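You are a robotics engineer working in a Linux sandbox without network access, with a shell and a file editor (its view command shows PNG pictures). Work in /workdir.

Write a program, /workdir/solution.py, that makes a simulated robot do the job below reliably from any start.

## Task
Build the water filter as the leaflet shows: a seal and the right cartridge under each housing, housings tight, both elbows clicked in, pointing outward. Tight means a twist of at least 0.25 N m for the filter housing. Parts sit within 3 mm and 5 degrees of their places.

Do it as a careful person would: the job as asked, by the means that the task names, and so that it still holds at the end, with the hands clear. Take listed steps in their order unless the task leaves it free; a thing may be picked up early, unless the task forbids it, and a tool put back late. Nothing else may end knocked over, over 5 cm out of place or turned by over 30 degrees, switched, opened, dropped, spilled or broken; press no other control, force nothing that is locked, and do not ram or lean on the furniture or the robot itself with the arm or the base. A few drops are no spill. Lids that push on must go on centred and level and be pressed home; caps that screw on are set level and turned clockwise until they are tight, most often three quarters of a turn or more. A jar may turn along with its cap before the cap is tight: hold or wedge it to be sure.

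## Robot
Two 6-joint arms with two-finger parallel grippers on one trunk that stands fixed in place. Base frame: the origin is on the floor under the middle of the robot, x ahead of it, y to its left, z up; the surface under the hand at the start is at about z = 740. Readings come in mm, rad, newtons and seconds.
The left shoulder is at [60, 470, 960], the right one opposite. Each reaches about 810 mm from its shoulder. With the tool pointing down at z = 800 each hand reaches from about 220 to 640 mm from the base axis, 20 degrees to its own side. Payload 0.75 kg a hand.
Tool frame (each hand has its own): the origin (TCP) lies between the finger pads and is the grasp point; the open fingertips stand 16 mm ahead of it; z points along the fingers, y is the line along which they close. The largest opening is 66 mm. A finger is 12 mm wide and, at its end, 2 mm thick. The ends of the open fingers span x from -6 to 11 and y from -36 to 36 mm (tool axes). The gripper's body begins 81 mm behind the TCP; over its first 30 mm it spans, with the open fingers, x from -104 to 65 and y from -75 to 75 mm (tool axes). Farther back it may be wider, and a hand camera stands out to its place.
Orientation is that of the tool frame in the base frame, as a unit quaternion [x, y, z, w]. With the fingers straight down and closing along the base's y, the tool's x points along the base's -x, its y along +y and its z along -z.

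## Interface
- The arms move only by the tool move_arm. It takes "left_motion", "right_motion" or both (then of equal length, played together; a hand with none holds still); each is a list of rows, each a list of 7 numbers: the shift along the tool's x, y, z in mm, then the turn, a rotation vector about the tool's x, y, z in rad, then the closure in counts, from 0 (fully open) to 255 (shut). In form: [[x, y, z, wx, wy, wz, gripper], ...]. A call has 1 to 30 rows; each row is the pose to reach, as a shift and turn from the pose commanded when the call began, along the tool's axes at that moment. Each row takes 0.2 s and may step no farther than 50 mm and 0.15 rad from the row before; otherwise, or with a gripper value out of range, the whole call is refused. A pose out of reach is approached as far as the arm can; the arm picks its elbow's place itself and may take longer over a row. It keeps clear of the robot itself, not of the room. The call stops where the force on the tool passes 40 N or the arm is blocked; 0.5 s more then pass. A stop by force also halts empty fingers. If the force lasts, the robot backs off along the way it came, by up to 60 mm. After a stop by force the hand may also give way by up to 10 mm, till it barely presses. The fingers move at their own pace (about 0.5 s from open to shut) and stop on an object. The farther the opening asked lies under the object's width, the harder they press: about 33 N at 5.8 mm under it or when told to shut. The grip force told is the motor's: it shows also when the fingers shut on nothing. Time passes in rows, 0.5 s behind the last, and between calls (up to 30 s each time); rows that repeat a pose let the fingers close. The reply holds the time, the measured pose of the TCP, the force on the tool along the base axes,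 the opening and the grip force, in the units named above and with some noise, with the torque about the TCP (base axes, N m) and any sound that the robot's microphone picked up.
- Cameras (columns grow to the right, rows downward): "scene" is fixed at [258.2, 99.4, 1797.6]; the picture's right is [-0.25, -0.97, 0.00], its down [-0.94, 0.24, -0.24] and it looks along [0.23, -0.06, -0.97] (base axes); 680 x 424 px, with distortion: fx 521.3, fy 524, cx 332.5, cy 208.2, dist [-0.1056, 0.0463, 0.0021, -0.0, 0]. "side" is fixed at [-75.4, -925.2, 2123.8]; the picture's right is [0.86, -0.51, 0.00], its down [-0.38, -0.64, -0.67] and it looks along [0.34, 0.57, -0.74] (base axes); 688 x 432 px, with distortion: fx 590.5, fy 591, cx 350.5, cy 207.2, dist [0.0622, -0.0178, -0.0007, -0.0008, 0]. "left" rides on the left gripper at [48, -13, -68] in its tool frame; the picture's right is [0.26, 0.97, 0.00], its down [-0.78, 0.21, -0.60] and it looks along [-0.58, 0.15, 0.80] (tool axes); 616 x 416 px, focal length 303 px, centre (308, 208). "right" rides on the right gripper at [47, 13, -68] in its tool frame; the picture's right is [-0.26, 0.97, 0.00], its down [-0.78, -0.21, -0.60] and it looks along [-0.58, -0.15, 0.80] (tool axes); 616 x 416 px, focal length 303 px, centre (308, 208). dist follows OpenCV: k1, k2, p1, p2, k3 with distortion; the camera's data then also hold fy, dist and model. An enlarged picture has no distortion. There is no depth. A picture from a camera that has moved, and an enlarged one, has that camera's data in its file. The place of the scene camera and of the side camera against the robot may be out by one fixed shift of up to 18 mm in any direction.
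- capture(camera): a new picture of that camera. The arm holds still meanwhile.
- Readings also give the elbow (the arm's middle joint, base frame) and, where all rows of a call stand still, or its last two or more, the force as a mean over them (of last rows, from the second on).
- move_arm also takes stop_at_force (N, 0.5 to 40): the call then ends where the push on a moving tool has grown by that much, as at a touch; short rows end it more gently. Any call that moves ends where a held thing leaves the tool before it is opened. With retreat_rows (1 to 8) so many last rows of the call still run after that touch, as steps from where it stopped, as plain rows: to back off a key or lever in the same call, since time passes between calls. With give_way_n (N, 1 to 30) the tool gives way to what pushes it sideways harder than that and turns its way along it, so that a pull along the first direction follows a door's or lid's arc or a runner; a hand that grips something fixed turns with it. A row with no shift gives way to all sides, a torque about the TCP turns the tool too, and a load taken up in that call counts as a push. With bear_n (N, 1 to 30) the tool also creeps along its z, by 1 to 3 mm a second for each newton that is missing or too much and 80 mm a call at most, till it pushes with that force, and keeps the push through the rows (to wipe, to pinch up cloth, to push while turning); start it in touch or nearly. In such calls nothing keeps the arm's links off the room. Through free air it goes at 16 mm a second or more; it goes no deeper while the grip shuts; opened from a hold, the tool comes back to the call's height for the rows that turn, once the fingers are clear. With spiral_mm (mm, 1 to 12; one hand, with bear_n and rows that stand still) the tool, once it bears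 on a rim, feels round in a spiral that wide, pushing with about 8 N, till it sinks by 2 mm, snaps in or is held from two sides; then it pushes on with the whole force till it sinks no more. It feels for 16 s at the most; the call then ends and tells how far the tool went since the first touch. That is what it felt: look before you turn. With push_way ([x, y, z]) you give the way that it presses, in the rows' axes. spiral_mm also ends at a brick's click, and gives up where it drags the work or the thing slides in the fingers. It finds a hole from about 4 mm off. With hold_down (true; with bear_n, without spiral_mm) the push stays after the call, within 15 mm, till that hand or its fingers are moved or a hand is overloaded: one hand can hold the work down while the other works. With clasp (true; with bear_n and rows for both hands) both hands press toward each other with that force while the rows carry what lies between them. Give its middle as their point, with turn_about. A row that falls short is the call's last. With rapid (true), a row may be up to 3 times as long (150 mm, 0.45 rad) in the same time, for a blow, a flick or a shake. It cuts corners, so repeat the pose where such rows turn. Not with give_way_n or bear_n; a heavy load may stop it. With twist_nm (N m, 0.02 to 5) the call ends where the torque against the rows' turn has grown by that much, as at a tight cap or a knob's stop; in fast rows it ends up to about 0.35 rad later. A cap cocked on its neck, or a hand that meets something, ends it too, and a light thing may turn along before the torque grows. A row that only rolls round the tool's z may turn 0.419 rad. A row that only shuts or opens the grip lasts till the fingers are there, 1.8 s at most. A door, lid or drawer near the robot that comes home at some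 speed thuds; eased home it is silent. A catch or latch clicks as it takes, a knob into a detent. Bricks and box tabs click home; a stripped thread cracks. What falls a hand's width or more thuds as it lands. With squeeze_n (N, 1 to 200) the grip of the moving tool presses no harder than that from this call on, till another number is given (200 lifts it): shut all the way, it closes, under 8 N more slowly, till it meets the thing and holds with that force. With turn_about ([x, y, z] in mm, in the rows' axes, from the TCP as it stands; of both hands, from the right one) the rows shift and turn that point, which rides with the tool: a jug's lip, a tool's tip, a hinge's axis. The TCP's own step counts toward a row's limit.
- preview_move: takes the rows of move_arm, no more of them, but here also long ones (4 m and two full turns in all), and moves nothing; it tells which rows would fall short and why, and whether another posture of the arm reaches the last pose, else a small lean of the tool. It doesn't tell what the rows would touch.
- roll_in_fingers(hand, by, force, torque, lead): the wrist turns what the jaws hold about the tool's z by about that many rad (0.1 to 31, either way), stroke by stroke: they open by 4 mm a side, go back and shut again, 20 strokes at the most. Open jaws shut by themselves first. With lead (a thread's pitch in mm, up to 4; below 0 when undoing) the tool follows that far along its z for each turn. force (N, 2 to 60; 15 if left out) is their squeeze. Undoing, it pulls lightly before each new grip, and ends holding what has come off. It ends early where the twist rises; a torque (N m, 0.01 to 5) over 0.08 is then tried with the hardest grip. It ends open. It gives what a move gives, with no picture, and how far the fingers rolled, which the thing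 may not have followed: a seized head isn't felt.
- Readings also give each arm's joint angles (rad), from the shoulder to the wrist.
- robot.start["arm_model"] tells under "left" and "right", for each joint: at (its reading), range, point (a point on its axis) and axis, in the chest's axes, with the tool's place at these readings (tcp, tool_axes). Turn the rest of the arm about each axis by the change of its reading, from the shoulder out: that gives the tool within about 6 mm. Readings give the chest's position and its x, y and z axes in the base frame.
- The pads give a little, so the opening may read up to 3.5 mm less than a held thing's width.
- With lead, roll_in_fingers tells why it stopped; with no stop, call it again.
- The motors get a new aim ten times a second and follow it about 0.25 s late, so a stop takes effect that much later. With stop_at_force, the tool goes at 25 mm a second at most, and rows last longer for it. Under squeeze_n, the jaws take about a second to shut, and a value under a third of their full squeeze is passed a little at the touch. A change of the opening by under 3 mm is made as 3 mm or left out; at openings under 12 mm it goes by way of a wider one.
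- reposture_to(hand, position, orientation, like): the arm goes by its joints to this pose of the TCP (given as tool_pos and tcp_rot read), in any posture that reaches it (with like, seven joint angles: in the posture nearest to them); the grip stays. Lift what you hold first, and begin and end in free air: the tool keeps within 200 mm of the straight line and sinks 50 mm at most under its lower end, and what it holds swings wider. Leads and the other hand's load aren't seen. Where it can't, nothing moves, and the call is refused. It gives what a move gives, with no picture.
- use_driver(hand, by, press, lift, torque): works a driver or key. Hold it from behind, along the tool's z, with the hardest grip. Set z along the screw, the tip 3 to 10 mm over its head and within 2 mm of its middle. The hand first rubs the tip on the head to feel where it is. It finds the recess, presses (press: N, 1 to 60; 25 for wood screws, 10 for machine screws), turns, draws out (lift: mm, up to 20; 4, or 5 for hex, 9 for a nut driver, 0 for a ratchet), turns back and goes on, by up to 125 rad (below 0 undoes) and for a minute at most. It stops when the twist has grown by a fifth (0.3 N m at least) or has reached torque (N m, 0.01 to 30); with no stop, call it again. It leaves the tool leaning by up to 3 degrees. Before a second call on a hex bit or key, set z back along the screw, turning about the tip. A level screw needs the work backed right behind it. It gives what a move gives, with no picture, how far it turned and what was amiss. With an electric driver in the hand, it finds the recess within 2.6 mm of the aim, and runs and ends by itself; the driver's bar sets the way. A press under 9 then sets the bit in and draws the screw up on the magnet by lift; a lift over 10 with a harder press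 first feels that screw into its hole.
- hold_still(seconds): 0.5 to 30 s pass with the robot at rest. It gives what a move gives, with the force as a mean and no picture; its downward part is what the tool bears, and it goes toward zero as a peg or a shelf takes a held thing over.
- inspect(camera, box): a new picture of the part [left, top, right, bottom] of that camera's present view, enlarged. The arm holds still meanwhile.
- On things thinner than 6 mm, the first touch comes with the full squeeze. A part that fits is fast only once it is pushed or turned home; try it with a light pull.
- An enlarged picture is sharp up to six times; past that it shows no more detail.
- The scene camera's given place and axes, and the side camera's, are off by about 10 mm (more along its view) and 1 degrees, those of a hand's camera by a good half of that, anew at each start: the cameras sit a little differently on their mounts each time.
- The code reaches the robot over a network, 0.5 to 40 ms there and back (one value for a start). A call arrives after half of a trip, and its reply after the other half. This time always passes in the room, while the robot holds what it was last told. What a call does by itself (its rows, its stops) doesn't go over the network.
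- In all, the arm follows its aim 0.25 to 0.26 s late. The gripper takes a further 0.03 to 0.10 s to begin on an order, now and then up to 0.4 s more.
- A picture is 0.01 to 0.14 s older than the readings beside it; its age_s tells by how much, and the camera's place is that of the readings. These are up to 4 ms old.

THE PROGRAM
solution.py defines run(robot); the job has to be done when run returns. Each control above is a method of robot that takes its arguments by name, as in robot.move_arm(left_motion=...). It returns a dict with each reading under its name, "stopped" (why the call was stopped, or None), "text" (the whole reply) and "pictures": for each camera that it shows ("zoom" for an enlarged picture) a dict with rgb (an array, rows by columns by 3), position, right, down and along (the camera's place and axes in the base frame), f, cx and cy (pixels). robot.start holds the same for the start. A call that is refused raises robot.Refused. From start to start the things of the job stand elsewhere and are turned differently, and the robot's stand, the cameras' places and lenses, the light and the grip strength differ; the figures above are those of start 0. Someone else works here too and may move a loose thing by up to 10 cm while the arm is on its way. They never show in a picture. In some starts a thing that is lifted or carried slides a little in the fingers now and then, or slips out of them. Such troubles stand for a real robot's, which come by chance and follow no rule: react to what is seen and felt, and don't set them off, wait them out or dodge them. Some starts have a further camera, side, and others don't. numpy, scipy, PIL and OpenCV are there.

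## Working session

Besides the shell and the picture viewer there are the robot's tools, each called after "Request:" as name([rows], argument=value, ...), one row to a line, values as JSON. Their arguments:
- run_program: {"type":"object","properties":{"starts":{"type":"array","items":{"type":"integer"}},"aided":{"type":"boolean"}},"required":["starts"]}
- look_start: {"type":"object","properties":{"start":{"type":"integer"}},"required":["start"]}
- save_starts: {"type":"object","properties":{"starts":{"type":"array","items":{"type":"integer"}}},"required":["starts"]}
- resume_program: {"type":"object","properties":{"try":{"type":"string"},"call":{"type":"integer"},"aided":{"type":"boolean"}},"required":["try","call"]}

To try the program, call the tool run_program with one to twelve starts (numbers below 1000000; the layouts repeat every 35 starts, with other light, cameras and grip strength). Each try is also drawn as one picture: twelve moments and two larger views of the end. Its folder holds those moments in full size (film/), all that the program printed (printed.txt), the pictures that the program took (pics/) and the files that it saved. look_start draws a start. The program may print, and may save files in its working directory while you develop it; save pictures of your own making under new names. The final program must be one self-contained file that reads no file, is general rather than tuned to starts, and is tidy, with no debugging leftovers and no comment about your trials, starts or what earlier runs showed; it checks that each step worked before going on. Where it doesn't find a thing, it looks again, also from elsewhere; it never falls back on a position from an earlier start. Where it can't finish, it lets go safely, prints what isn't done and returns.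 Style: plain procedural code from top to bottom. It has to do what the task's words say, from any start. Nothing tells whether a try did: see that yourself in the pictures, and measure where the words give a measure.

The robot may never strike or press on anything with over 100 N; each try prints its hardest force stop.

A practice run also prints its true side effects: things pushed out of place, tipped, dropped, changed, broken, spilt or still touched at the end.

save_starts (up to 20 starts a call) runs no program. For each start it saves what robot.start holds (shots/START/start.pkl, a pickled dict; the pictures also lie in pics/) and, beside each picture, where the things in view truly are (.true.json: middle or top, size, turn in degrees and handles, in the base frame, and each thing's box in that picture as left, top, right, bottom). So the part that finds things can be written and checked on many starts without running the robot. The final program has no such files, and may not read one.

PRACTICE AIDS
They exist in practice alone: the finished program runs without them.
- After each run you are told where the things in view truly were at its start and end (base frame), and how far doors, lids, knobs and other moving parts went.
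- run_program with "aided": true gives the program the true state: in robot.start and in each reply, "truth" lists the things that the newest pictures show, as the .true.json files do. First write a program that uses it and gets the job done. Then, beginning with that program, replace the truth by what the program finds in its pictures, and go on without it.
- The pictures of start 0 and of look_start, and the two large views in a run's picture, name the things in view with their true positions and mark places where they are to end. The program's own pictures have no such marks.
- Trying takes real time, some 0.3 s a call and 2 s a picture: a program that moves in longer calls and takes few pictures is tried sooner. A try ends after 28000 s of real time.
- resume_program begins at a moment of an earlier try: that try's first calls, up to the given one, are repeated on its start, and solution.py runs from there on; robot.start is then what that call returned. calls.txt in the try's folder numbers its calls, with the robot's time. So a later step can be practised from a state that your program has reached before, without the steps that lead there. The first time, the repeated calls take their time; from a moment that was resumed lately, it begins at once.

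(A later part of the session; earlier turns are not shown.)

Request:
run_program(starts=[2030,2031,2032,2033,2034,2035,2036,2037,2038,2039,2040,2041])

```text
start 2030: the program ran to its end; ended at 1520 s after 874 calls; force stops 0; side effects: none; picture: runs/054_start2030/film.png
truly, at the start (base frame, mm): seal ring middle [608.0, -218.0, 760.0], turned -101.0 degrees; sediment cartridge middle [345.0, 411.0, 791.0], turned 98.0 degrees; seal ring middle [590.0, -307.0, 760.0], turned -101.0 degrees; carbon cartridge middle [299.0, 122.0, 791.0], turned 134.0 degrees; seal ring middle [661.0, -274.0, 760.0], turned -101.0 degrees; softener cartridge middle [462.0, 309.0, 791.0], turned 166.0 degrees; filter housing middle [585.0, 73.0, 769.0], turned 110.0 degrees; filter housing middle [566.0, 261.0, 811.0], turned -72.0 degrees; filter housing middle [584.0, 397.0, 769.0], turned -106.0 degrees; red elbow middle [475.0, -287.0, 749.0], turned -68.0 degrees; blue elbow middle [454.0, -206.0, 750.0], turned 124.0 degrees; leaflet middle [754.0, 63.0, 873.0], turned -88.0 degrees
truly, at the end (base frame, mm): seal ring middle [480.0, 85.0, 782.0], turned -50.0 degrees; sediment cartridge middle [480.0, 84.0, 843.0], turned 110.0 degrees; seal ring middle [480.0, 0.0, 782.0], turned -60.0 degrees; carbon cartridge middle [479.0, -1.0, 843.0], turned 119.0 degrees; seal ring middle [480.0, -85.0, 782.0], turned -69.0 degrees; softener cartridge middle [479.0, -86.0, 843.0], turned -169.0 degrees; filter housing middle [480.0, -85.0, 855.0], turned 180.0 degrees; filter housing middle [480.0, 0.0, 855.0], turned -82.0 degrees; filter housing middle [480.0, 85.0, 855.0], turned 67.0 degrees; red elbow middle [480.0, 156.0, 789.0], turned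 -91.0 degrees; blue elbow middle [480.0, -156.0, 789.0], turned -90.0 degrees
The filter is built.

start 2031: the program ran to its end; ended at 1480 s after 848 calls; force stops 0; side effects: none; picture: runs/054_start2031/film.png
truly, at the start (base frame, mm): seal ring middle [506.0, -253.0, 760.0], turned -88.0 degrees; sediment cartridge middle [427.0, 496.0, 791.0], turned 111.0 degrees; seal ring middle [509.0, -343.0, 760.0], turned -88.0 degrees; carbon cartridge middle [433.0, 275.0, 791.0], turned -3.0 degrees; seal ring middle [570.0, -297.0, 760.0], turned -88.0 degrees; softener cartridge middle [389.0, 357.0, 791.0], turned -70.0 degrees; filter housing middle [606.0, 138.0, 811.0], turned -91.0 degrees; filter housing middle [586.0, 270.0, 769.0], turned 143.0 degrees; filter housing middle [544.0, 408.0, 811.0], turned -107.0 degrees; red elbow middle [592.0, -525.0, 749.0], turned -12.0 degrees; blue elbow middle [742.0, -330.0, 749.0], turned 122.0 degrees; parts board middle [541.0, -329.0, 750.0], turned -88.0 degrees
truly, at the end (base frame, mm): seal ring middle [480.0, 85.0, 782.0], turned -33.0 degrees; sediment cartridge middle [479.0, 84.0, 843.0], turned 47.0 degrees; seal ring middle [480.0, -85.0, 782.0], turned -29.0 degrees; carbon cartridge middle [480.0, -1.0, 843.0], turned 13.0 degrees; seal ring middle [480.0, 0.0, 782.0], turned -34.0 degrees; softener cartridge middle [480.0, -86.0, 843.0], turned -43.0 degrees; filter housing middle [480.0, -85.0, 855.0], turned -41.0 degrees; filter housing middle [480.0, 0.0, 855.0], turned -178.0 degrees; filter housing middle [480.0, 85.0, 855.0], turned -163.0 degrees; red elbow middle [480.0, 156.0, 789.0], turned -91.0 degrees; blue elbow middle [480.0, -156.0, 789.0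], turned -90.0 degrees
The filter is built.

start 2032: the program ran to its end; ended at 1525 s after 907 calls; force stops 0; side effects: none; picture: runs/054_start2032/film.png
truly, at the start (base frame, mm): seal ring middle [518.0, -154.0, 760.0], turned -95.0 degrees; sediment cartridge middle [414.0, 430.0, 791.0], turned -160.0 degrees; seal ring middle [510.0, -244.0, 760.0], turned -95.0 degrees; carbon cartridge middle [447.0, 352.0, 791.0], turned 170.0 degrees; seal ring middle [577.0, -204.0, 760.0], turned -95.0 degrees; softener cartridge middle [540.0, 444.0, 791.0], turned -165.0 degrees; filter housing middle [587.0, 123.0, 769.0], turned -67.0 degrees; filter housing middle [620.0, 388.0, 811.0], turned -95.0 degrees; filter housing middle [689.0, 385.0, 769.0], turned -65.0 degrees; red elbow middle [383.0, -290.0, 749.0], turned 143.0 degrees; blue elbow middle [518.0, -392.0, 749.0], turned -69.0 degrees; parts board middle [544.0, -234.0, 750.0], turned -95.0 degrees
truly, at the end (base frame, mm): seal ring middle [480.0, 185.0, 782.0], turned 10.0 degrees; sediment cartridge middle [481.0, 186.0, 843.0], turned 175.0 degrees; seal ring middle [480.0, 15.0, 782.0], turned -39.0 degrees; carbon cartridge middle [479.0, 99.0, 843.0], turned 147.0 degrees; seal ring middle [480.0, 100.0, 782.0], turned -23.0 degrees; softener cartridge middle [479.0, 14.0, 843.0], turned -179.0 degrees; filter housing middle [480.0, 15.0, 855.0], turned 175.0 degrees; filter housing middle [480.0, 100.0, 855.0], turned -122.0 degrees; filter housing middle [480.0, 185.0, 855.0], turned 40.0 degrees; red elbow middle [480.0, 256.0, 789.0], turned -90.0 degrees; blue elbow middle [480.0, -56.0, 789.0], turned -88.0 degrees
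The filter is built.

start 2033: the program ran to its end; ended at 1427 s after 807 calls; force stops 0; side effects: none; picture: runs/054_start2033/film.png
truly, at the start (base frame, mm): seal ring middle [609.0, -282.0, 760.0], turned -92.0 degrees; sediment cartridge middle [380.0, 394.0, 791.0], turned -121.0 degrees; seal ring middle [606.0, -372.0, 760.0], turned -92.0 degrees; carbon cartridge middle [347.0, 275.0, 791.0], turned -91.0 degrees; seal ring middle [671.0, -329.0, 760.0], turned -92.0 degrees; softener cartridge middle [468.0, 315.0, 791.0], turned 1.0 degrees; filter housing middle [581.0, 165.0, 769.0], turned -96.0 degrees; filter housing middle [612.0, 311.0, 811.0], turned -89.0 degrees; filter housing middle [505.0, 403.0, 811.0], turned -65.0 degrees; red elbow middle [332.0, -325.0, 749.0], turned 14.0 degrees; blue elbow middle [401.0, -456.0, 749.0], turned -10.0 degrees; parts board middle [639.0, -360.0, 750.0], turned -92.0 degrees
truly, at the end (base frame, mm): seal ring middle [480.0, 85.0, 782.0], turned -32.0 degrees; sediment cartridge middle [481.0, 84.0, 843.0], turned -112.0 degrees; seal ring middle [480.0, -85.0, 782.0], turned -35.0 degrees; carbon cartridge middle [480.0, -1.0, 843.0], turned -59.0 degrees; seal ring middle [480.0, -1.0, 782.0], turned -35.0 degrees; softener cartridge middle [480.0, -86.0, 843.0], turned -91.0 degrees; filter housing middle [480.0, -85.0, 855.0], turned 152.0 degrees; filter housing middle [480.0, 0.0, 855.0], turned -105.0 degrees; filter housing middle [480.0, 85.0, 855.0], turned -90.0 degrees; red elbow middle [480.0, 156.0, 789.0], turned -90.0 degrees; blue elbow middle [480.0, -156.0, 789.0], turned -90.0 degrees
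The filter is built.

start 2034: the program ran to its end; ended at 1547 s after 944 calls; force stops 0; side effects: none; picture: runs/054_start2034/film.png
truly, at the start (base frame, mm): seal ring middle [542.0, -300.0, 760.0], turned -90.0 degrees; sediment cartridge middle [465.0, 328.0, 791.0], turned 76.0 degrees; seal ring middle [542.0, -390.0, 760.0], turned -90.0 degrees; carbon cartridge middle [372.0, 215.0, 791.0], turned -69.0 degrees; seal ring middle [605.0, -345.0, 760.0], turned -90.0 degrees; softener cartridge middle [372.0, 285.0, 791.0], turned -84.0 degrees; filter housing middle [645.0, 210.0, 769.0], turned 45.0 degrees; filter housing middle [595.0, 328.0, 769.0], turned 159.0 degrees; filter housing middle [668.0, 458.0, 769.0], turned 8.0 degrees; red elbow middle [330.0, -323.0, 749.0], turned 74.0 degrees; blue elbow middle [528.0, -472.0, 762.0], turned 48.0 degrees; parts board middle [575.0, -377.0, 750.0], turned -90.0 degrees
truly, at the end (base frame, mm): seal ring middle [480.0, 84.0, 782.0], turned -11.0 degrees; seal ring middle [480.0, -86.0, 782.0], turned -44.0 degrees; carbon cartridge middle [480.0, -2.0, 843.0], turned -37.0 degrees; seal ring middle [480.0, 0.0, 782.0], turned -25.0 degrees; softener cartridge middle [481.0, -85.0, 843.0], turned -55.0 degrees; filter housing middle [480.0, -85.0, 855.0], turned -175.0 degrees; filter housing middle [480.0, 0.0, 855.0], turned 167.0 degrees; filter housing middle [480.0, 85.0, 855.0], turned 161.0 degrees; red elbow middle [480.0, 156.0, 789.0], turned -89.0 degrees; blue elbow middle [480.0, -156.0, 789.0], turned -87.0 degrees
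The filter is built.

start 2035: the program ran to its end; ended at 1793 s after 1005 calls; force stops 0; side effects: none; picture: runs/054_start2035/film.png
truly, at the start (base frame, mm): seal ring middle [545.0, -254.0, 760.0], turned -78.0 degrees; sediment cartridge middle [330.0, 320.0, 791.0], turned 68.0 degrees; seal ring middle [564.0, -342.0, 760.0], turned -78.0 degrees; carbon cartridge middle [561.0, 303.0, 791.0], turned 125.0 degrees; seal ring middle [616.0, -284.0, 760.0], turned -78.0 degrees; softener cartridge middle [398.0, 297.0, 791.0], turned -103.0 degrees; filter housing middle [610.0, 147.0, 769.0], turned -61.0 degrees; filter housing middle [663.0, 295.0, 811.0], turned -77.0 degrees; filter housing middle [521.0, 414.0, 811.0], turned -67.0 degrees; red elbow middle [529.0, -468.0, 749.0], turned -92.0 degrees; blue elbow middle [628.0, -490.0, 749.0], turned 15.0 degrees; parts board middle [594.0, -322.0, 750.0], turned -78.0 degrees
truly, at the end (base frame, mm): seal ring middle [480.0, 85.0, 782.0], turned 8.0 degrees; sediment cartridge middle [480.0, 84.0, 843.0], turned 102.0 degrees; seal ring middle [481.0, -85.0, 782.0], turned -31.0 degrees; carbon cartridge middle [481.0, 0.0, 843.0], turned 85.0 degrees; seal ring middle [481.0, 0.0, 782.0], turned -148.0 degrees; softener cartridge middle [480.0, -86.0, 843.0], turned -31.0 degrees; filter housing middle [480.0, -85.0, 855.0], turned -178.0 degrees; filter housing middle [480.0, 0.0, 855.0], turned 5.0 degrees; filter housing middle [480.0, 85.0, 855.0], turned -100.0 degrees; red elbow middle [480.0, 156.0, 789.0], turned -87.0 degrees; blue elbow middle [480.0, -156.0, 789.0], turned -90.0 degrees
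The filter is built.

start 2036: the program ran to its end; ended at 1339 s after 766 calls; force stops 0; side effects: none; picture: runs/054_start2036/film.png
truly, at the start (base frame, mm): seal ring middle [541.0, -270.0, 760.0], turned -88.0 degrees; sediment cartridge middle [523.0, 384.0, 791.0], turned -27.0 degrees; seal ring middle [544.0, -360.0, 760.0], turned -88.0 degrees; carbon cartridge middle [501.0, 268.0, 791.0], turned 171.0 degrees; seal ring middle [605.0, -313.0, 760.0], turned -88.0 degrees; softener cartridge middle [446.0, 336.0, 791.0], turned -139.0 degrees; filter housing middle [677.0, 181.0, 811.0], turned -57.0 degrees; filter housing middle [577.0, 220.0, 811.0], turned -99.0 degrees; filter housing middle [677.0, 397.0, 811.0], turned -97.0 degrees; red elbow middle [314.0, -362.0, 749.0], turned 97.0 degrees; blue elbow middle [410.0, -432.0, 749.0], turned 149.0 degrees; parts board middle [576.0, -346.0, 750.0], turned -88.0 degrees
truly, at the end (base frame, mm): seal ring middle [480.0, 85.0, 782.0], turned -6.0 degrees; sediment cartridge middle [481.0, 84.0, 843.0], turned -61.0 degrees; seal ring middle [480.0, -85.0, 782.0], turned -50.0 degrees; carbon cartridge middle [480.0, -2.0, 843.0], turned 168.0 degrees; seal ring middle [479.0, 0.0, 782.0], turned -43.0 degrees; softener cartridge middle [480.0, -86.0, 843.0], turned 129.0 degrees; filter housing middle [480.0, 0.0, 855.0], turned -84.0 degrees; filter housing middle [480.0, -85.0, 855.0], turned -33.0 degrees; filter housing middle [480.0, 85.0, 855.0], turned -150.0 degrees; red elbow middle [480.0, 156.0, 789.0], turned -90.0 degrees; blue elbow middle [480.0, -156.0, 789.0], turned -89.0 degrees
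The filter is built.

start 2037: the program ran to its end; ended at 1517 s after 857 calls; force stops 0; side effects: none; picture: runs/054_start2037/film.png
truly, at the start (base frame, mm): seal ring middle [478.0, -313.0, 760.0], turned -87.0 degrees; sediment cartridge middle [423.0, 303.0, 791.0], turned 124.0 degrees; seal ring middle [482.0, -403.0, 760.0], turned -87.0 degrees; carbon cartridge middle [598.0, 50.0, 791.0], turned 169.0 degrees; seal ring middle [543.0, -355.0, 760.0], turned -87.0 degrees; softener cartridge middle [386.0, 196.0, 791.0], turned -126.0 degrees; filter housing middle [630.0, 165.0, 769.0], turned -118.0 degrees; filter housing middle [578.0, 256.0, 811.0], turned -69.0 degrees; filter housing middle [594.0, 408.0, 769.0], turned -90.0 degrees; red elbow middle [433.0, -491.0, 749.0], turned 21.0 degrees; blue elbow middle [421.0, -567.0, 749.0], turned 7.0 degrees; parts board middle [515.0, -388.0, 750.0], turned -87.0 degrees
truly, at the end (base frame, mm): seal ring middle [480.0, 34.0, 782.0], turned 166.0 degrees; sediment cartridge middle [479.0, 34.0, 843.0], turned 132.0 degrees; seal ring middle [480.0, -135.0, 782.0], turned -33.0 degrees; carbon cartridge middle [480.0, -51.0, 843.0], turned 160.0 degrees; seal ring middle [480.0, -51.0, 782.0], turned -23.0 degrees; softener cartridge middle [480.0, -136.0, 843.0], turned 110.0 degrees; filter housing middle [480.0, -135.0, 855.0], turned 96.0 degrees; filter housing middle [480.0, -50.0, 855.0], turned -70.0 degrees; filter housing middle [480.0, 35.0, 855.0], turned 66.0 degrees; red elbow middle [480.0, 106.0, 789.0], turned -92.0 degrees; blue elbow middle [480.0, -206.0, 789.0], turned -90.0 degrees
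The filter is built.

start 2038: the program ran to its end; ended at 1587 s after 921 calls; force stops 0; side effects: none; picture: runs/054_start2038/film.png
truly, at the start (base frame, mm): seal ring middle [485.0, -302.0, 760.0], turned -103.0 degrees; sediment cartridge middle [424.0, 392.0, 791.0], turned -88.0 degrees; seal ring middle [465.0, -390.0, 760.0], turned -103.0 degrees; carbon cartridge middle [365.0, 268.0, 791.0], turned -137.0 degrees; seal ring middle [537.0, -360.0, 760.0], turned -103.0 degrees; softener cartridge middle [518.0, 285.0, 791.0], turned -94.0 degrees; filter housing middle [601.0, 158.0, 769.0], turned 132.0 degrees; filter housing middle [658.0, 280.0, 811.0], turned -85.0 degrees; filter housing middle [633.0, 400.0, 769.0], turned 3.0 degrees; red elbow middle [395.0, -444.0, 749.0], turned -150.0 degrees; blue elbow middle [696.0, -312.0, 749.0], turned 19.0 degrees; parts board middle [500.0, -384.0, 750.0], turned -103.0 degrees
truly, at the end (base frame, mm): seal ring middle [480.0, 85.0, 782.0], turned -37.0 degrees; sediment cartridge middle [481.0, 85.0, 843.0], turned -120.0 degrees; seal ring middle [480.0, -84.0, 782.0], turned -92.0 degrees; carbon cartridge middle [480.0, -1.0, 843.0], turned -107.0 degrees; seal ring middle [481.0, 0.0, 782.0], turned -44.0 degrees; softener cartridge middle [481.0, -86.0, 843.0], turned -177.0 degrees; filter housing middle [480.0, -85.0, 855.0], turned 176.0 degrees; filter housing middle [480.0, 0.0, 855.0], turned -117.0 degrees; filter housing middle [480.0, 85.0, 855.0], turned 159.0 degrees; red elbow middle [480.0, 156.0, 789.0], turned -91.0 degrees; blue elbow middle [480.0, -156.0, 789.0], turned -90.0 degrees
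The filter is built.

start 2039: the program ran to its end; ended at 1617 s after 926 calls; force stops 0; side effects: none; picture: runs/054_start2039/film.png
truly, at the start (base frame, mm): seal ring middle [564.0, -163.0, 760.0], turned -111.0 degrees; sediment cartridge middle [276.0, 469.0, 791.0], turned -34.0 degrees; seal ring middle [532.0, -247.0, 760.0], turned -111.0 degrees; carbon cartridge middle [436.0, 363.0, 791.0], turned -86.0 degrees; seal ring middle [607.0, -227.0, 760.0], turned -111.0 degrees; softener cartridge middle [350.0, 350.0, 791.0], turned -41.0 degrees; filter housing middle [623.0, 253.0, 769.0], turned -59.0 degrees; filter housing middle [592.0, 402.0, 769.0], turned -105.0 degrees; filter housing middle [583.0, 538.0, 811.0], turned -81.0 degrees; red elbow middle [487.0, -348.0, 753.0], turned -142.0 degrees; blue elbow middle [624.0, -336.0, 751.0], turned -145.0 degrees; parts board middle [567.0, -247.0, 750.0], turned -111.0 degrees
truly, at the end (base frame, mm): seal ring middle [480.0, 185.0, 782.0], turned 21.0 degrees; sediment cartridge middle [481.0, 185.0, 843.0], turned -69.0 degrees; seal ring middle [480.0, 100.0, 782.0], turned -13.0 degrees; carbon cartridge middle [479.0, 99.0, 843.0], turned -116.0 degrees; seal ring middle [479.0, 15.0, 782.0], turned -36.0 degrees; softener cartridge middle [479.0, 14.0, 843.0], turned -22.0 degrees; filter housing middle [480.0, 15.0, 855.0], turned 172.0 degrees; filter housing middle [480.0, 100.0, 855.0], turned 165.0 degrees; filter housing middle [480.0, 185.0, 855.0], turned -131.0 degrees; red elbow middle [480.0, 256.0, 789.0], turned -89.0 degrees; blue elbow middle [480.0, -56.0, 789.0], turned -89.0 degrees
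The filter is built.

start 2040: the program ran to its end; ended at 1635 s after 996 calls; force stops 0; side effects: none; picture: runs/054_start2040/film.png
truly, at the start (base frame, mm): seal ring middle [509.0, -244.0, 760.0], turned -88.0 degrees; sediment cartridge middle [324.0, 392.0, 791.0], turned 31.0 degrees; seal ring middle [512.0, -334.0, 760.0], turned -88.0 degrees; carbon cartridge middle [497.0, 230.0, 791.0], turned -116.0 degrees; seal ring middle [573.0, -287.0, 760.0], turned -88.0 degrees; softener cartridge middle [398.0, 349.0, 791.0], turned -100.0 degrees; filter housing middle [584.0, 119.0, 769.0], turned -27.0 degrees; filter housing middle [655.0, 309.0, 811.0], turned -128.0 degrees; filter housing middle [647.0, 432.0, 769.0], turned 55.0 degrees; red elbow middle [474.0, -527.0, 749.0], turned 118.0 degrees; blue elbow middle [435.0, -456.0, 749.0], turned -8.0 degrees; parts board middle [545.0, -320.0, 750.0], turned -88.0 degrees
truly, at the end (base frame, mm): seal ring middle [480.0, 84.0, 782.0], turned -13.0 degrees; sediment cartridge middle [481.0, 84.0, 843.0], turned 54.0 degrees; seal ring middle [480.0, -86.0, 782.0], turned -34.0 degrees; carbon cartridge middle [479.0, -1.0, 843.0], turned -126.0 degrees; seal ring middle [480.0, 0.0, 782.0], turned -42.0 degrees; softener cartridge middle [480.0, -85.0, 843.0], turned -57.0 degrees; filter housing middle [480.0, -85.0, 855.0], turned -174.0 degrees; filter housing middle [480.0, 0.0, 855.0], turned -166.0 degrees; filter housing middle [480.0, 85.0, 855.0], turned -102.0 degrees; red elbow middle [480.0, 156.0, 789.0], turned -89.0 degrees; blue elbow middle [480.0, -156.0, 789.0], turned -90.0 degrees
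The filter is built.

start 2041: the program ran to its end; ended at 1555 s after 934 calls; force stops 0; side effects: none; picture: runs/054_start2041/film.png
truly, at the start (base frame, mm): seal ring middle [489.0, -246.0, 760.0], turned -99.0 degrees; sediment cartridge middle [373.0, 378.0, 791.0], turned 50.0 degrees; seal ring middle [476.0, -335.0, 760.0], turned -99.0 degrees; carbon cartridge middle [523.0, 278.0, 791.0], turned 39.0 degrees; seal ring middle [545.0, -300.0, 760.0], turned -99.0 degrees; softener cartridge middle [436.0, 234.0, 791.0], turned -46.0 degrees; filter housing middle [562.0, 134.0, 769.0], turned 140.0 degrees; filter housing middle [636.0, 270.0, 769.0], turned 115.0 degrees; filter housing middle [629.0, 434.0, 769.0], turned 6.0 degrees; red elbow middle [478.0, -509.0, 749.0], turned 19.0 degrees; blue elbow middle [722.0, -475.0, 749.0], turned 28.0 degrees; parts board middle [510.0, -327.0, 750.0], turned -99.0 degrees
truly, at the end (base frame, mm): seal ring middle [481.0, 85.0, 782.0], turned -39.0 degrees; sediment cartridge middle [481.0, 84.0, 843.0], turned 53.0 degrees; seal ring middle [480.0, -85.0, 782.0], turned -34.0 degrees; carbon cartridge middle [479.0, -1.0, 843.0], turned 5.0 degrees; seal ring middle [481.0, 0.0, 782.0], turned -46.0 degrees; softener cartridge middle [481.0, -86.0, 843.0], turned -130.0 degrees; filter housing middle [480.0, -85.0, 855.0], turned 162.0 degrees; filter housing middle [480.0, 0.0, 855.0], turned -171.0 degrees; filter housing middle [480.0, 85.0, 855.0], turned 161.0 degrees; red elbow middle [480.0, 156.0, 789.0], turned -90.0 degrees; blue elbow middle [480.0, -156.0, 789.0], turned -90.0 degrees
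The filter is built.
```

```bash
cd /workdir; cmp solution.py solution_054.py && cmp solution.py runs/054_start2034/solution.py && echo same; ls runs/054_start2034/film
```

```text
same
00_0s.png
01_80s.png
02_130s.png
03_185s.png
04_256s.png
05_357s.png
06_560s.png
07_776s.png
08_1009s.png
09_1190s.png
10_1392s.png
11_1547s.png
```

View /workdir/runs/054_start2034/film.png

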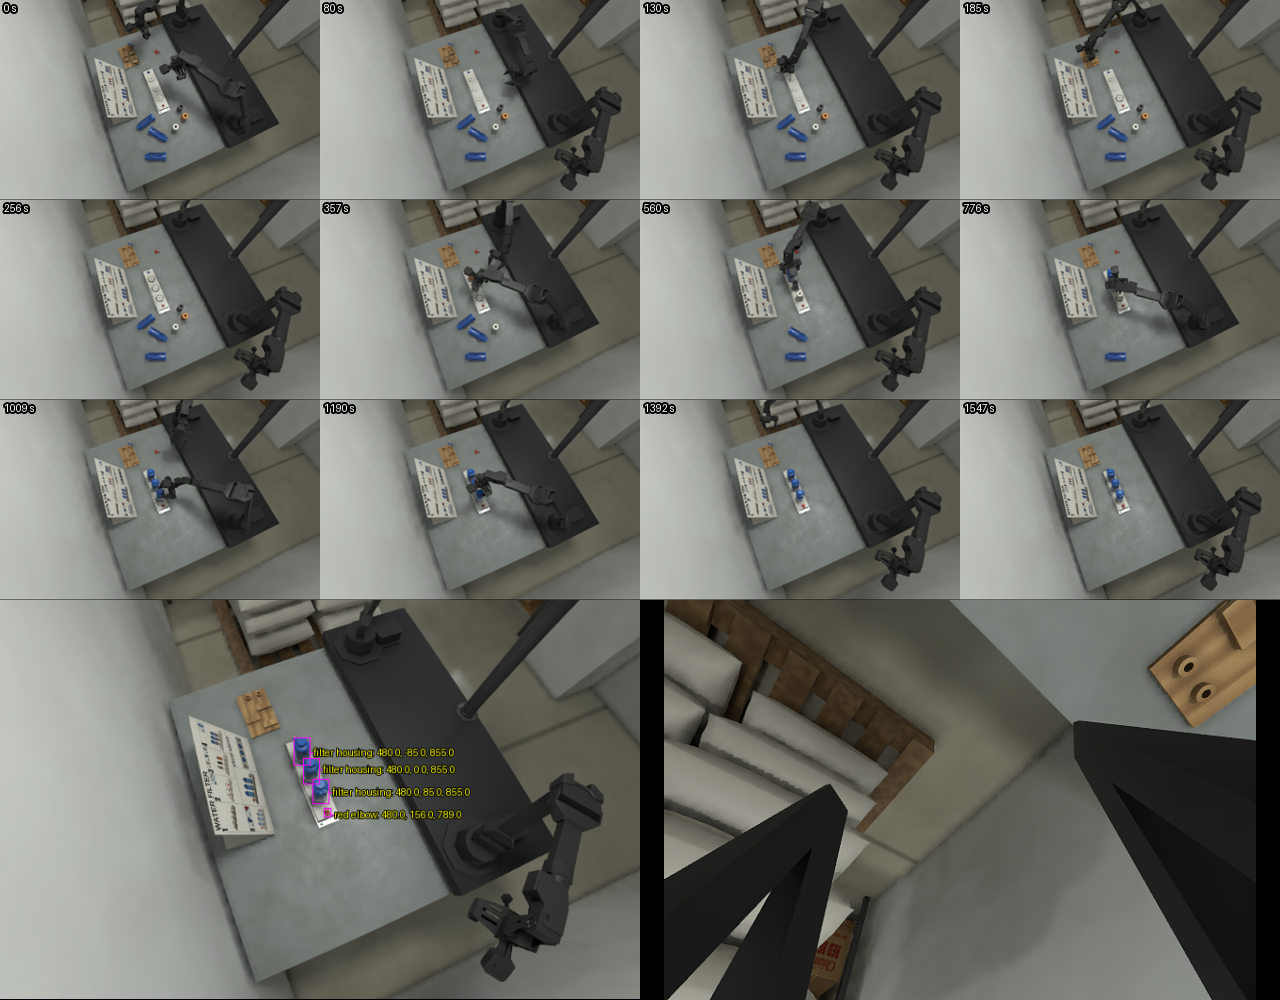

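```bash
cd /workdir; python - <<'EOF'
import cv2,numpy as np
d='runs/054_start2034/film/'
ims=[]
for f in ('05_357s','06_560s','07_776s','11_1547s'):
    im=cv2.imread(d+f+'.png'); h,w=im.shape[:2]
    ims.append(cv2.resize(im[int(.28*h):int(.68*h),int(.40*w):int(.60*w)],(400,500),interpolation=cv2.INTER_CUBIC))
cv2.imwrite('v/m.jpg',np.hstack(ims))
EOF
```

```text
(no output)
```

View /workdir/v/m.jpg

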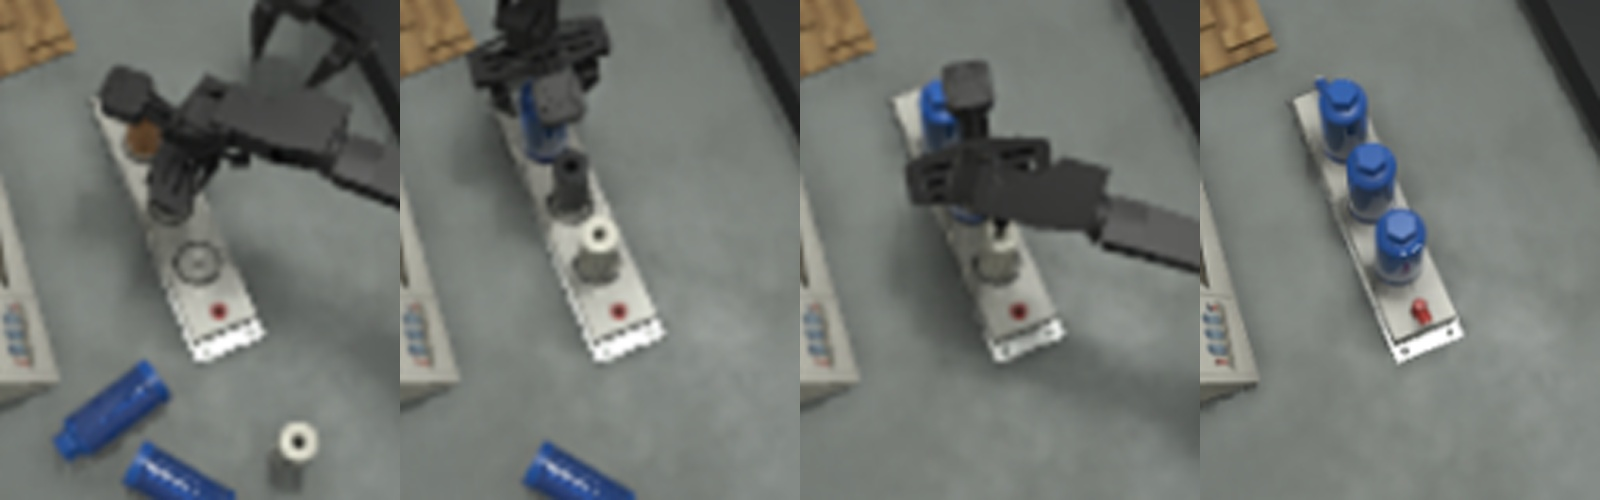

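Request:
run_program(starts=[2042,2043,2044,2045,2046,2047,2048,2049,2058,2062,2063,2064])

```text
start 2042: the program ran to its end; ended at 1585 s after 916 calls; force stops 0; side effects: none; picture: runs/055_start2042/film.png
truly, at the start (base frame, mm): seal ring middle [471.0, -246.0, 760.0], turned -117.0 degrees; sediment cartridge middle [350.0, 391.0, 791.0], turned -149.0 degrees; seal ring middle [430.0, -326.0, 760.0], turned -117.0 degrees; carbon cartridge middle [483.0, 308.0, 791.0], turned 159.0 degrees; seal ring middle [507.0, -315.0, 760.0], turned -117.0 degrees; softener cartridge middle [463.0, 381.0, 791.0], turned -122.0 degrees; filter housing middle [590.0, 179.0, 769.0], turned -60.0 degrees; filter housing middle [607.0, 309.0, 769.0], turned 32.0 degrees; filter housing middle [623.0, 432.0, 769.0], turned -41.0 degrees; red elbow middle [383.0, -430.0, 752.0], turned -154.0 degrees; blue elbow middle [676.0, -292.0, 749.0], turned 54.0 degrees; parts board middle [465.0, -330.0, 750.0], turned -117.0 degrees
truly, at the end (base frame, mm): seal ring middle [480.0, 136.0, 782.0], turned -34.0 degrees; sediment cartridge middle [480.0, 136.0, 843.0], turned -172.0 degrees; seal ring middle [480.0, -35.0, 782.0], turned -64.0 degrees; carbon cartridge middle [481.0, 49.0, 843.0], turned 141.0 degrees; seal ring middle [480.0, 50.0, 782.0], turned -34.0 degrees; softener cartridge middle [480.0, -34.0, 843.0], turned -129.0 degrees; filter housing middle [480.0, -35.0, 855.0], turned 164.0 degrees; filter housing middle [480.0, 50.0, 855.0], turned -170.0 degrees; filter housing middle [480.0, 135.0, 855.0], turned 46.0 degrees; red elbow middle [480.0, 206.0, 789.0], turned -90.0 degrees; blue elbow middle [480.0,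 -106.0, 789.0], turned -89.0 degrees
The filter is built.

start 2043: the program ran to its end; ended at 1501 s after 834 calls; force stops 0; side effects: none; picture: runs/055_start2043/film.png
truly, at the start (base frame, mm): seal ring middle [496.0, -286.0, 760.0], turned -99.0 degrees; sediment cartridge middle [452.0, 325.0, 791.0], turned 26.0 degrees; seal ring middle [483.0, -375.0, 760.0], turned -99.0 degrees; carbon cartridge middle [355.0, 133.0, 791.0], turned -122.0 degrees; seal ring middle [552.0, -340.0, 760.0], turned -99.0 degrees; softener cartridge middle [379.0, 263.0, 791.0], turned -108.0 degrees; filter housing middle [616.0, 58.0, 769.0], turned 119.0 degrees; filter housing middle [587.0, 279.0, 769.0], turned -171.0 degrees; filter housing middle [647.0, 412.0, 769.0], turned 80.0 degrees; red elbow middle [520.0, -485.0, 753.0], turned -88.0 degrees; blue elbow middle [705.0, -421.0, 749.0], turned -71.0 degrees; parts board middle [517.0, -367.0, 750.0], turned -99.0 degrees
truly, at the end (base frame, mm): seal ring middle [480.0, 85.0, 782.0], turned -42.0 degrees; sediment cartridge middle [480.0, 85.0, 843.0], turned 6.0 degrees; seal ring middle [480.0, -85.0, 782.0], turned -30.0 degrees; carbon cartridge middle [479.0, -1.0, 843.0], turned -92.0 degrees; seal ring middle [481.0, 0.0, 782.0], turned -35.0 degrees; softener cartridge middle [480.0, -86.0, 843.0], turned 166.0 degrees; filter housing middle [480.0, -85.0, 855.0], turned -172.0 degrees; filter housing middle [480.0, 0.0, 855.0], turned 167.0 degrees; filter housing middle [480.0, 85.0, 855.0], turned -172.0 degrees; red elbow middle [480.0, 156.0, 789.0], turned -91.0 degrees; blue elbow middle [480.0, -156.0, 789.0], turned -90.0 degrees
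The filter is built.

start 2044: the program ran to its end; ended at 1539 s after 892 calls; force stops 0; side effects: none; picture: runs/055_start2044/film.png
truly, at the start (base frame, mm): seal ring middle [668.0, -302.0, 760.0], turned -114.0 degrees; sediment cartridge middle [426.0, 375.0, 791.0], turned -69.0 degrees; seal ring middle [632.0, -385.0, 760.0], turned -114.0 degrees; carbon cartridge middle [343.0, 57.0, 791.0], turned -112.0 degrees; seal ring middle [708.0, -369.0, 760.0], turned -114.0 degrees; softener cartridge middle [441.0, 292.0, 791.0], turned 60.0 degrees; filter housing middle [577.0, 95.0, 769.0], turned 161.0 degrees; filter housing middle [566.0, 248.0, 769.0], turned -127.0 degrees; filter housing middle [572.0, 353.0, 769.0], turned -115.0 degrees; red elbow middle [419.0, -490.0, 749.0], turned -58.0 degrees; blue elbow middle [694.0, -503.0, 754.0], turned 162.0 degrees; parts board middle [667.0, -386.0, 750.0], turned -114.0 degrees
truly, at the end (base frame, mm): seal ring middle [479.0, 35.0, 782.0], turned -54.0 degrees; sediment cartridge middle [481.0, 35.0, 843.0], turned -62.0 degrees; seal ring middle [480.0, -50.0, 782.0], turned -42.0 degrees; carbon cartridge middle [479.0, -50.0, 843.0], turned -142.0 degrees; seal ring middle [480.0, -136.0, 782.0], turned -106.0 degrees; softener cartridge middle [481.0, -135.0, 843.0], turned -52.0 degrees; filter housing middle [480.0, -135.0, 855.0], turned -15.0 degrees; filter housing middle [480.0, -50.0, 855.0], turned 175.0 degrees; filter housing middle [480.0, 35.0, 855.0], turned 74.0 degrees; red elbow middle [480.0, 106.0, 789.0], turned -90.0 degrees; blue elbow middle [480.0, -206.0, 789.0], turned -91.0 degrees
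The filter is built.

start 2045: the program ran to its end; ended at 1642 s after 989 calls; force stops 1, the hardest at 42 N; side effects: none; picture: runs/055_start2045/film.png
truly, at the start (base frame, mm): seal ring middle [556.0, -168.0, 760.0], turned -95.0 degrees; sediment cartridge middle [462.0, 472.0, 791.0], turned -162.0 degrees; seal ring middle [549.0, -258.0, 760.0], turned -95.0 degrees; carbon cartridge middle [491.0, 353.0, 791.0], turned -116.0 degrees; seal ring middle [615.0, -218.0, 760.0], turned -95.0 degrees; softener cartridge middle [364.0, 407.0, 791.0], turned -176.0 degrees; filter housing middle [624.0, 204.0, 769.0], turned 98.0 degrees; filter housing middle [652.0, 356.0, 769.0], turned 50.0 degrees; filter housing middle [547.0, 521.0, 811.0], turned -78.0 degrees; red elbow middle [420.0, -261.0, 749.0], turned 10.0 degrees; blue elbow middle [566.0, -371.0, 752.0], turned 111.0 degrees
truly, at the end (base frame, mm): seal ring middle [480.0, 185.0, 782.0], turned -101.0 degrees; sediment cartridge middle [480.0, 185.0, 843.0], turned 168.0 degrees; seal ring middle [480.0, 15.0, 782.0], turned -66.0 degrees; carbon cartridge middle [479.0, 99.0, 843.0], turned -148.0 degrees; seal ring middle [481.0, 100.0, 782.0], turned -17.0 degrees; softener cartridge middle [480.0, 13.0, 843.0], turned -159.0 degrees; filter housing middle [480.0, 15.0, 855.0], turned -152.0 degrees; filter housing middle [480.0, 100.0, 855.0], turned -173.0 degrees; filter housing middle [480.0, 185.0, 855.0], turned -115.0 degrees; red elbow middle [480.0, 256.0, 789.0], turned -88.0 degrees; blue elbow middle [480.0, -56.0, 789.0], turned -89.0 degrees
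The filter is built.

start 2046: the program ran to its end; ended at 1484 s after 879 calls; force stops 0; side effects: none; picture: runs/055_start2046/film.png
truly, at the start (base frame, mm): seal ring middle [588.0, -243.0, 760.0], turned -71.0 degrees; sediment cartridge middle [430.0, 373.0, 791.0], turned -42.0 degrees; seal ring middle [617.0, -328.0, 760.0], turned -71.0 degrees; carbon cartridge middle [462.0, 244.0, 791.0], turned -29.0 degrees; seal ring middle [662.0, -265.0, 760.0], turned -71.0 degrees; softener cartridge middle [343.0, 228.0, 791.0], turned 34.0 degrees; filter housing middle [585.0, 123.0, 769.0], turned -39.0 degrees; filter housing middle [600.0, 300.0, 811.0], turned -94.0 degrees; filter housing middle [552.0, 407.0, 811.0], turned -96.0 degrees; red elbow middle [373.0, -289.0, 749.0], turned -89.0 degrees; blue elbow middle [549.0, -493.0, 749.0], turned 144.0 degrees; parts board middle [644.0, -305.0, 750.0], turned -71.0 degrees
truly, at the end (base frame, mm): seal ring middle [480.0, 85.0, 782.0], turned 0.0 degrees; sediment cartridge middle [480.0, 84.0, 843.0], turned -72.0 degrees; seal ring middle [480.0, -85.0, 782.0], turned -41.0 degrees; carbon cartridge middle [479.0, 0.0, 843.0], turned -18.0 degrees; seal ring middle [480.0, 0.0, 782.0], turned -44.0 degrees; softener cartridge middle [479.0, -86.0, 843.0], turned 75.0 degrees; filter housing middle [480.0, -85.0, 855.0], turned -174.0 degrees; filter housing middle [480.0, 0.0, 855.0], turned -110.0 degrees; filter housing middle [480.0, 85.0, 855.0], turned -135.0 degrees; red elbow middle [480.0, 156.0, 789.0], turned -90.0 degrees; blue elbow middle [480.0, -156.0, 789.0], turned -88.0 degrees
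The filter is built.

start 2047: the program ran to its end; ended at 1542 s after 898 calls; force stops 0; side effects: none; picture: runs/055_start2047/film.png
truly, at the start (base frame, mm): seal ring middle [563.0, -254.0, 760.0], turned -90.0 degrees; sediment cartridge middle [335.0, 411.0, 791.0], turned -76.0 degrees; seal ring middle [564.0, -344.0, 760.0], turned -90.0 degrees; carbon cartridge middle [302.0, 151.0, 791.0], turned 135.0 degrees; seal ring middle [626.0, -299.0, 760.0], turned -90.0 degrees; softener cartridge middle [479.0, 258.0, 791.0], turned -89.0 degrees; filter housing middle [594.0, 160.0, 769.0], turned -158.0 degrees; filter housing middle [626.0, 302.0, 769.0], turned 76.0 degrees; filter housing middle [612.0, 411.0, 769.0], turned -160.0 degrees; red elbow middle [460.0, -536.0, 749.0], turned 29.0 degrees; blue elbow middle [706.0, -363.0, 749.0], turned 162.0 degrees
truly, at the end (base frame, mm): seal ring middle [480.0, 85.0, 782.0], turned -42.0 degrees; sediment cartridge middle [480.0, 85.0, 843.0], turned -61.0 degrees; seal ring middle [479.0, -86.0, 782.0], turned -50.0 degrees; carbon cartridge middle [479.0, 0.0, 843.0], turned -178.0 degrees; seal ring middle [480.0, -1.0, 782.0], turned -34.0 degrees; softener cartridge middle [481.0, -86.0, 843.0], turned -60.0 degrees; filter housing middle [480.0, -85.0, 855.0], turned 156.0 degrees; filter housing middle [480.0, 0.0, 855.0], turned 174.0 degrees; filter housing middle [480.0, 85.0, 855.0], turned 133.0 degrees; red elbow middle [480.0, 156.0, 789.0], turned -90.0 degrees; blue elbow middle [480.0, -156.0, 789.0], turned -90.0 degrees
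The filter is built.

start 2048: the program ran to its end; ended at 1473 s after 855 calls; force stops 0; side effects: none; picture: runs/055_start2048/film.png
truly, at the start (base frame, mm): seal ring middle [523.0, -246.0, 760.0], turned -97.0 degrees; sediment cartridge middle [489.0, 525.0, 791.0], turned -30.0 degrees; seal ring middle [511.0, -335.0, 760.0], turned -97.0 degrees; carbon cartridge middle [324.0, 311.0, 791.0], turned -52.0 degrees; seal ring middle [580.0, -298.0, 760.0], turned -97.0 degrees; softener cartridge middle [487.0, 298.0, 791.0], turned -92.0 degrees; filter housing middle [602.0, 125.0, 769.0], turned -39.0 degrees; filter housing middle [574.0, 353.0, 811.0], turned -71.0 degrees; filter housing middle [582.0, 441.0, 811.0], turned -91.0 degrees; red elbow middle [534.0, -399.0, 757.0], turned -175.0 degrees; blue elbow middle [667.0, -326.0, 749.0], turned -41.0 degrees; parts board middle [546.0, -326.0, 750.0], turned -97.0 degrees
truly, at the end (base frame, mm): seal ring middle [479.0, 135.0, 782.0], turned -24.0 degrees; sediment cartridge middle [480.0, 133.0, 843.0], turned -75.0 degrees; seal ring middle [480.0, -36.0, 782.0], turned -35.0 degrees; carbon cartridge middle [480.0, 48.0, 843.0], turned -24.0 degrees; seal ring middle [480.0, 50.0, 782.0], turned -38.0 degrees; softener cartridge middle [479.0, -36.0, 843.0], turned -95.0 degrees; filter housing middle [480.0, -35.0, 855.0], turned -136.0 degrees; filter housing middle [480.0, 50.0, 855.0], turned -125.0 degrees; filter housing middle [480.0, 135.0, 855.0], turned -140.0 degrees; red elbow middle [480.0, 206.0, 789.0], turned -90.0 degrees; blue elbow middle [480.0, -106.0, 789.0], turned -90.0 degrees
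The filter is built.

start 2049: the program ran to its end; ended at 1795 s after 984 calls; force stops 0; side effects: none; picture: runs/055_start2049/film.png
truly, at the start (base frame, mm): seal ring middle [463.0, -156.0, 760.0], turned -85.0 degrees; sediment cartridge middle [508.0, 509.0, 791.0], turned 52.0 degrees; seal ring middle [471.0, -246.0, 760.0], turned -85.0 degrees; carbon cartridge middle [374.0, 270.0, 791.0], turned -57.0 degrees; seal ring middle [530.0, -195.0, 760.0], turned -85.0 degrees; softener cartridge middle [405.0, 471.0, 791.0], turned 139.0 degrees; filter housing middle [602.0, 185.0, 769.0], turned -72.0 degrees; filter housing middle [654.0, 392.0, 811.0], turned -93.0 degrees; filter housing middle [672.0, 475.0, 769.0], turned 33.0 degrees; red elbow middle [697.0, -427.0, 749.0], turned 133.0 degrees; blue elbow middle [557.0, -347.0, 753.0], turned -19.0 degrees; parts board middle [503.0, -230.0, 750.0], turned -85.0 degrees
truly, at the end (base frame, mm): seal ring middle [480.0, 185.0, 782.0], turned 21.0 degrees; sediment cartridge middle [480.0, 183.0, 843.0], turned 13.0 degrees; seal ring middle [480.0, 15.0, 782.0], turned -28.0 degrees; carbon cartridge middle [480.0, 98.0, 843.0], turned -53.0 degrees; seal ring middle [480.0, 100.0, 782.0], turned -15.0 degrees; softener cartridge middle [479.0, 15.0, 843.0], turned 133.0 degrees; filter housing middle [480.0, 15.0, 855.0], turned -173.0 degrees; filter housing middle [480.0, 100.0, 855.0], turned -142.0 degrees; filter housing middle [480.0, 185.0, 855.0], turned -91.0 degrees; red elbow middle [480.0, 256.0, 789.0], turned -91.0 degrees; blue elbow middle [480.0, -56.0, 789.0], turned -89.0 degrees
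The filter is built.

start 2058: the program ran to its end; ended at 1706 s after 1007 calls; force stops 0; side effects: none; picture: runs/055_start2058/film.png
truly, at the start (base frame, mm): seal ring middle [487.0, -206.0, 760.0], turned -104.0 degrees; sediment cartridge middle [513.0, 338.0, 791.0], turned -173.0 degrees; seal ring middle [465.0, -294.0, 760.0], turned -104.0 degrees; carbon cartridge middle [588.0, 258.0, 791.0], turned -71.0 degrees; seal ring middle [537.0, -265.0, 760.0], turned -104.0 degrees; softener cartridge middle [442.0, 338.0, 791.0], turned -108.0 degrees; filter housing middle [679.0, 193.0, 769.0], turned -69.0 degrees; filter housing middle [617.0, 338.0, 811.0], turned -85.0 degrees; filter housing middle [692.0, 452.0, 769.0], turned -121.0 degrees; red elbow middle [568.0, -461.0, 749.0], turned 9.0 degrees; blue elbow middle [774.0, -402.0, 749.0], turned -77.0 degrees; parts board middle [500.0, -289.0, 750.0], turned -104.0 degrees
truly, at the end (base frame, mm): seal ring middle [531.0, 135.0, 782.0], turned -25.0 degrees; sediment cartridge middle [530.0, 135.0, 843.0], turned 169.0 degrees; seal ring middle [530.0, -35.0, 782.0], turned -31.0 degrees; seal ring middle [531.0, 50.0, 782.0], turned -19.0 degrees; softener cartridge middle [530.0, -36.0, 843.0], turned 166.0 degrees; filter housing middle [530.0, -35.0, 855.0], turned 172.0 degrees; filter housing middle [530.0, 50.0, 855.0], turned -129.0 degrees; filter housing middle [530.0, 135.0, 855.0], turned 63.0 degrees; red elbow middle [531.0, 206.0, 789.0], turned -94.0 degrees; blue elbow middle [530.0, -106.0, 789.0], turned -89.0 degrees
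The filter is built.

start 2062: the program ran to its end; ended at 1505 s after 868 calls; force stops 0; side effects: none; picture: runs/055_start2062/film.png
truly, at the start (base frame, mm): seal ring middle [535.0, -360.0, 760.0], turned -90.0 degrees; sediment cartridge middle [560.0, 278.0, 791.0], turned 93.0 degrees; seal ring middle [535.0, -450.0, 760.0], turned -90.0 degrees; carbon cartridge middle [486.0, 216.0, 791.0], turned 115.0 degrees; seal ring middle [598.0, -405.0, 760.0], turned -90.0 degrees; softener cartridge middle [487.0, 291.0, 791.0], turned 81.0 degrees; filter housing middle [626.0, 145.0, 769.0], turned -33.0 degrees; filter housing middle [656.0, 275.0, 811.0], turned -86.0 degrees; filter housing middle [667.0, 415.0, 769.0], turned 177.0 degrees; red elbow middle [584.0, -549.0, 756.0], turned -49.0 degrees; blue elbow middle [718.0, -427.0, 749.0], turned -100.0 degrees; parts board middle [568.0, -437.0, 750.0], turned -90.0 degrees
truly, at the end (base frame, mm): seal ring middle [531.0, 35.0, 782.0], turned -28.0 degrees; sediment cartridge middle [529.0, 35.0, 843.0], turned 84.0 degrees; seal ring middle [530.0, -136.0, 782.0], turned -22.0 degrees; carbon cartridge middle [529.0, -51.0, 843.0], turned 41.0 degrees; seal ring middle [530.0, -50.0, 782.0], turned -32.0 degrees; softener cartridge middle [530.0, -136.0, 843.0], turned 102.0 degrees; filter housing middle [530.0, -135.0, 855.0], turned 161.0 degrees; filter housing middle [530.0, -50.0, 855.0], turned 162.0 degrees; filter housing middle [530.0, 35.0, 855.0], turned 160.0 degrees; red elbow middle [530.0, 106.0, 789.0], turned -91.0 degrees; blue elbow middle [530.0, -206.0, 789.0], turned -89.0 degrees
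The filter is built.

start 2063: the program ran to its end; ended at 1494 s after 836 calls; force stops 0; side effects: none; picture: runs/055_start2063/film.png
truly, at the start (base frame, mm): seal ring middle [584.0, -270.0, 760.0], turned -62.0 degrees; sediment cartridge middle [440.0, 379.0, 791.0], turned -114.0 degrees; seal ring middle [626.0, -350.0, 760.0], turned -62.0 degrees; carbon cartridge middle [344.0, 50.0, 791.0], turned 157.0 degrees; seal ring middle [661.0, -281.0, 760.0], turned -62.0 degrees; softener cartridge middle [310.0, 218.0, 791.0], turned 25.0 degrees; filter housing middle [571.0, 170.0, 769.0], turned -78.0 degrees; filter housing middle [595.0, 295.0, 811.0], turned -90.0 degrees; filter housing middle [626.0, 391.0, 769.0], turned -148.0 degrees; red elbow middle [725.0, -418.0, 751.0], turned 32.0 degrees; blue elbow middle [541.0, -525.0, 749.0], turned 81.0 degrees; parts board middle [649.0, -323.0, 750.0], turned -62.0 degrees
truly, at the end (base frame, mm): seal ring middle [480.0, 85.0, 782.0], turned -53.0 degrees; sediment cartridge middle [479.0, 84.0, 843.0], turned -151.0 degrees; seal ring middle [480.0, -85.0, 782.0], turned -29.0 degrees; carbon cartridge middle [479.0, -1.0, 843.0], turned 132.0 degrees; seal ring middle [480.0, -1.0, 782.0], turned -19.0 degrees; softener cartridge middle [480.0, -87.0, 843.0], turned 95.0 degrees; filter housing middle [480.0, -85.0, 855.0], turned 149.0 degrees; filter housing middle [480.0, 0.0, 855.0], turned -139.0 degrees; filter housing middle [480.0, 85.0, 855.0], turned 70.0 degrees; red elbow middle [480.0, 156.0, 789.0], turned -91.0 degrees; blue elbow middle [480.0, -156.0, 789.0], turned -90.0 degrees
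The filter is built.

start 2064: the program ran to its end; ended at 1463 s after 865 calls; force stops 0; side effects: none; picture: runs/055_start2064/film.png
truly, at the start (base frame, mm): seal ring middle [595.0, -295.0, 760.0], turned -87.0 degrees; sediment cartridge middle [397.0, 390.0, 791.0], turned -140.0 degrees; seal ring middle [600.0, -384.0, 760.0], turned -87.0 degrees; carbon cartridge middle [353.0, 179.0, 791.0], turned 108.0 degrees; seal ring middle [661.0, -336.0, 760.0], turned -87.0 degrees; softener cartridge middle [522.0, 342.0, 791.0], turned -84.0 degrees; filter housing middle [633.0, 151.0, 769.0], turned -79.0 degrees; filter housing middle [573.0, 236.0, 769.0], turned -109.0 degrees; filter housing middle [642.0, 461.0, 769.0], turned -168.0 degrees; red elbow middle [450.0, -299.0, 749.0], turned -157.0 degrees; blue elbow middle [672.0, -494.0, 750.0], turned -31.0 degrees; parts board middle [632.0, -370.0, 750.0], turned -87.0 degrees
truly, at the end (base frame, mm): seal ring middle [531.0, 85.0, 782.0], turned -5.0 degrees; sediment cartridge middle [529.0, 86.0, 843.0], turned -126.0 degrees; seal ring middle [530.0, -85.0, 782.0], turned -31.0 degrees; carbon cartridge middle [530.0, -2.0, 843.0], turned 140.0 degrees; seal ring middle [530.0, -1.0, 782.0], turned -31.0 degrees; softener cartridge middle [531.0, -85.0, 843.0], turned -32.0 degrees; filter housing middle [530.0, 0.0, 855.0], turned 142.0 degrees; filter housing middle [530.0, -85.0, 855.0], turned 149.0 degrees; filter housing middle [530.0, 85.0, 855.0], turned 176.0 degrees; red elbow middle [530.0, 156.0, 789.0], turned -91.0 degrees; blue elbow middle [530.0, -156.0, 789.0], turned -90.0 degrees
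The filter is built.
```

```bash
cd /workdir; cmp solution.py runs/055_start2058/solution.py && echo same; grep -iv "move_arm$\|capture$\|inspect$" runs/055_start2045/calls.txt | head -20; ls runs/055_start2058/film; grep -n "open(\|import\|print(" solution.py; grep -n -i "start [0-9]\|trial\|debug\|todo\b\|earlier run" solution.py
```

```text
same
00_0s.png
01_72s.png
02_132s.png
03_184s.png
04_263s.png
05_412s.png
06_577s.png
07_875s.png
08_1029s.png
09_1202s.png
10_1483s.png
11_1706s.png
6:from itertools import product
7:from types import SimpleNamespace as Record
9:import cv2
10:import numpy as np
11:from scipy.spatial.transform import Rotation
2189:        print("Nothing is built: the manifold could not be measured.")
2200:    print("Not done: " + "; ".join(missing) if missing else "The filter is built.")
2168:    todo = [s for s in steps if s.part is None]
2169:    ready = [s for s in todo if s.stage == todo[0].stage and s.tries < TRIES]
```

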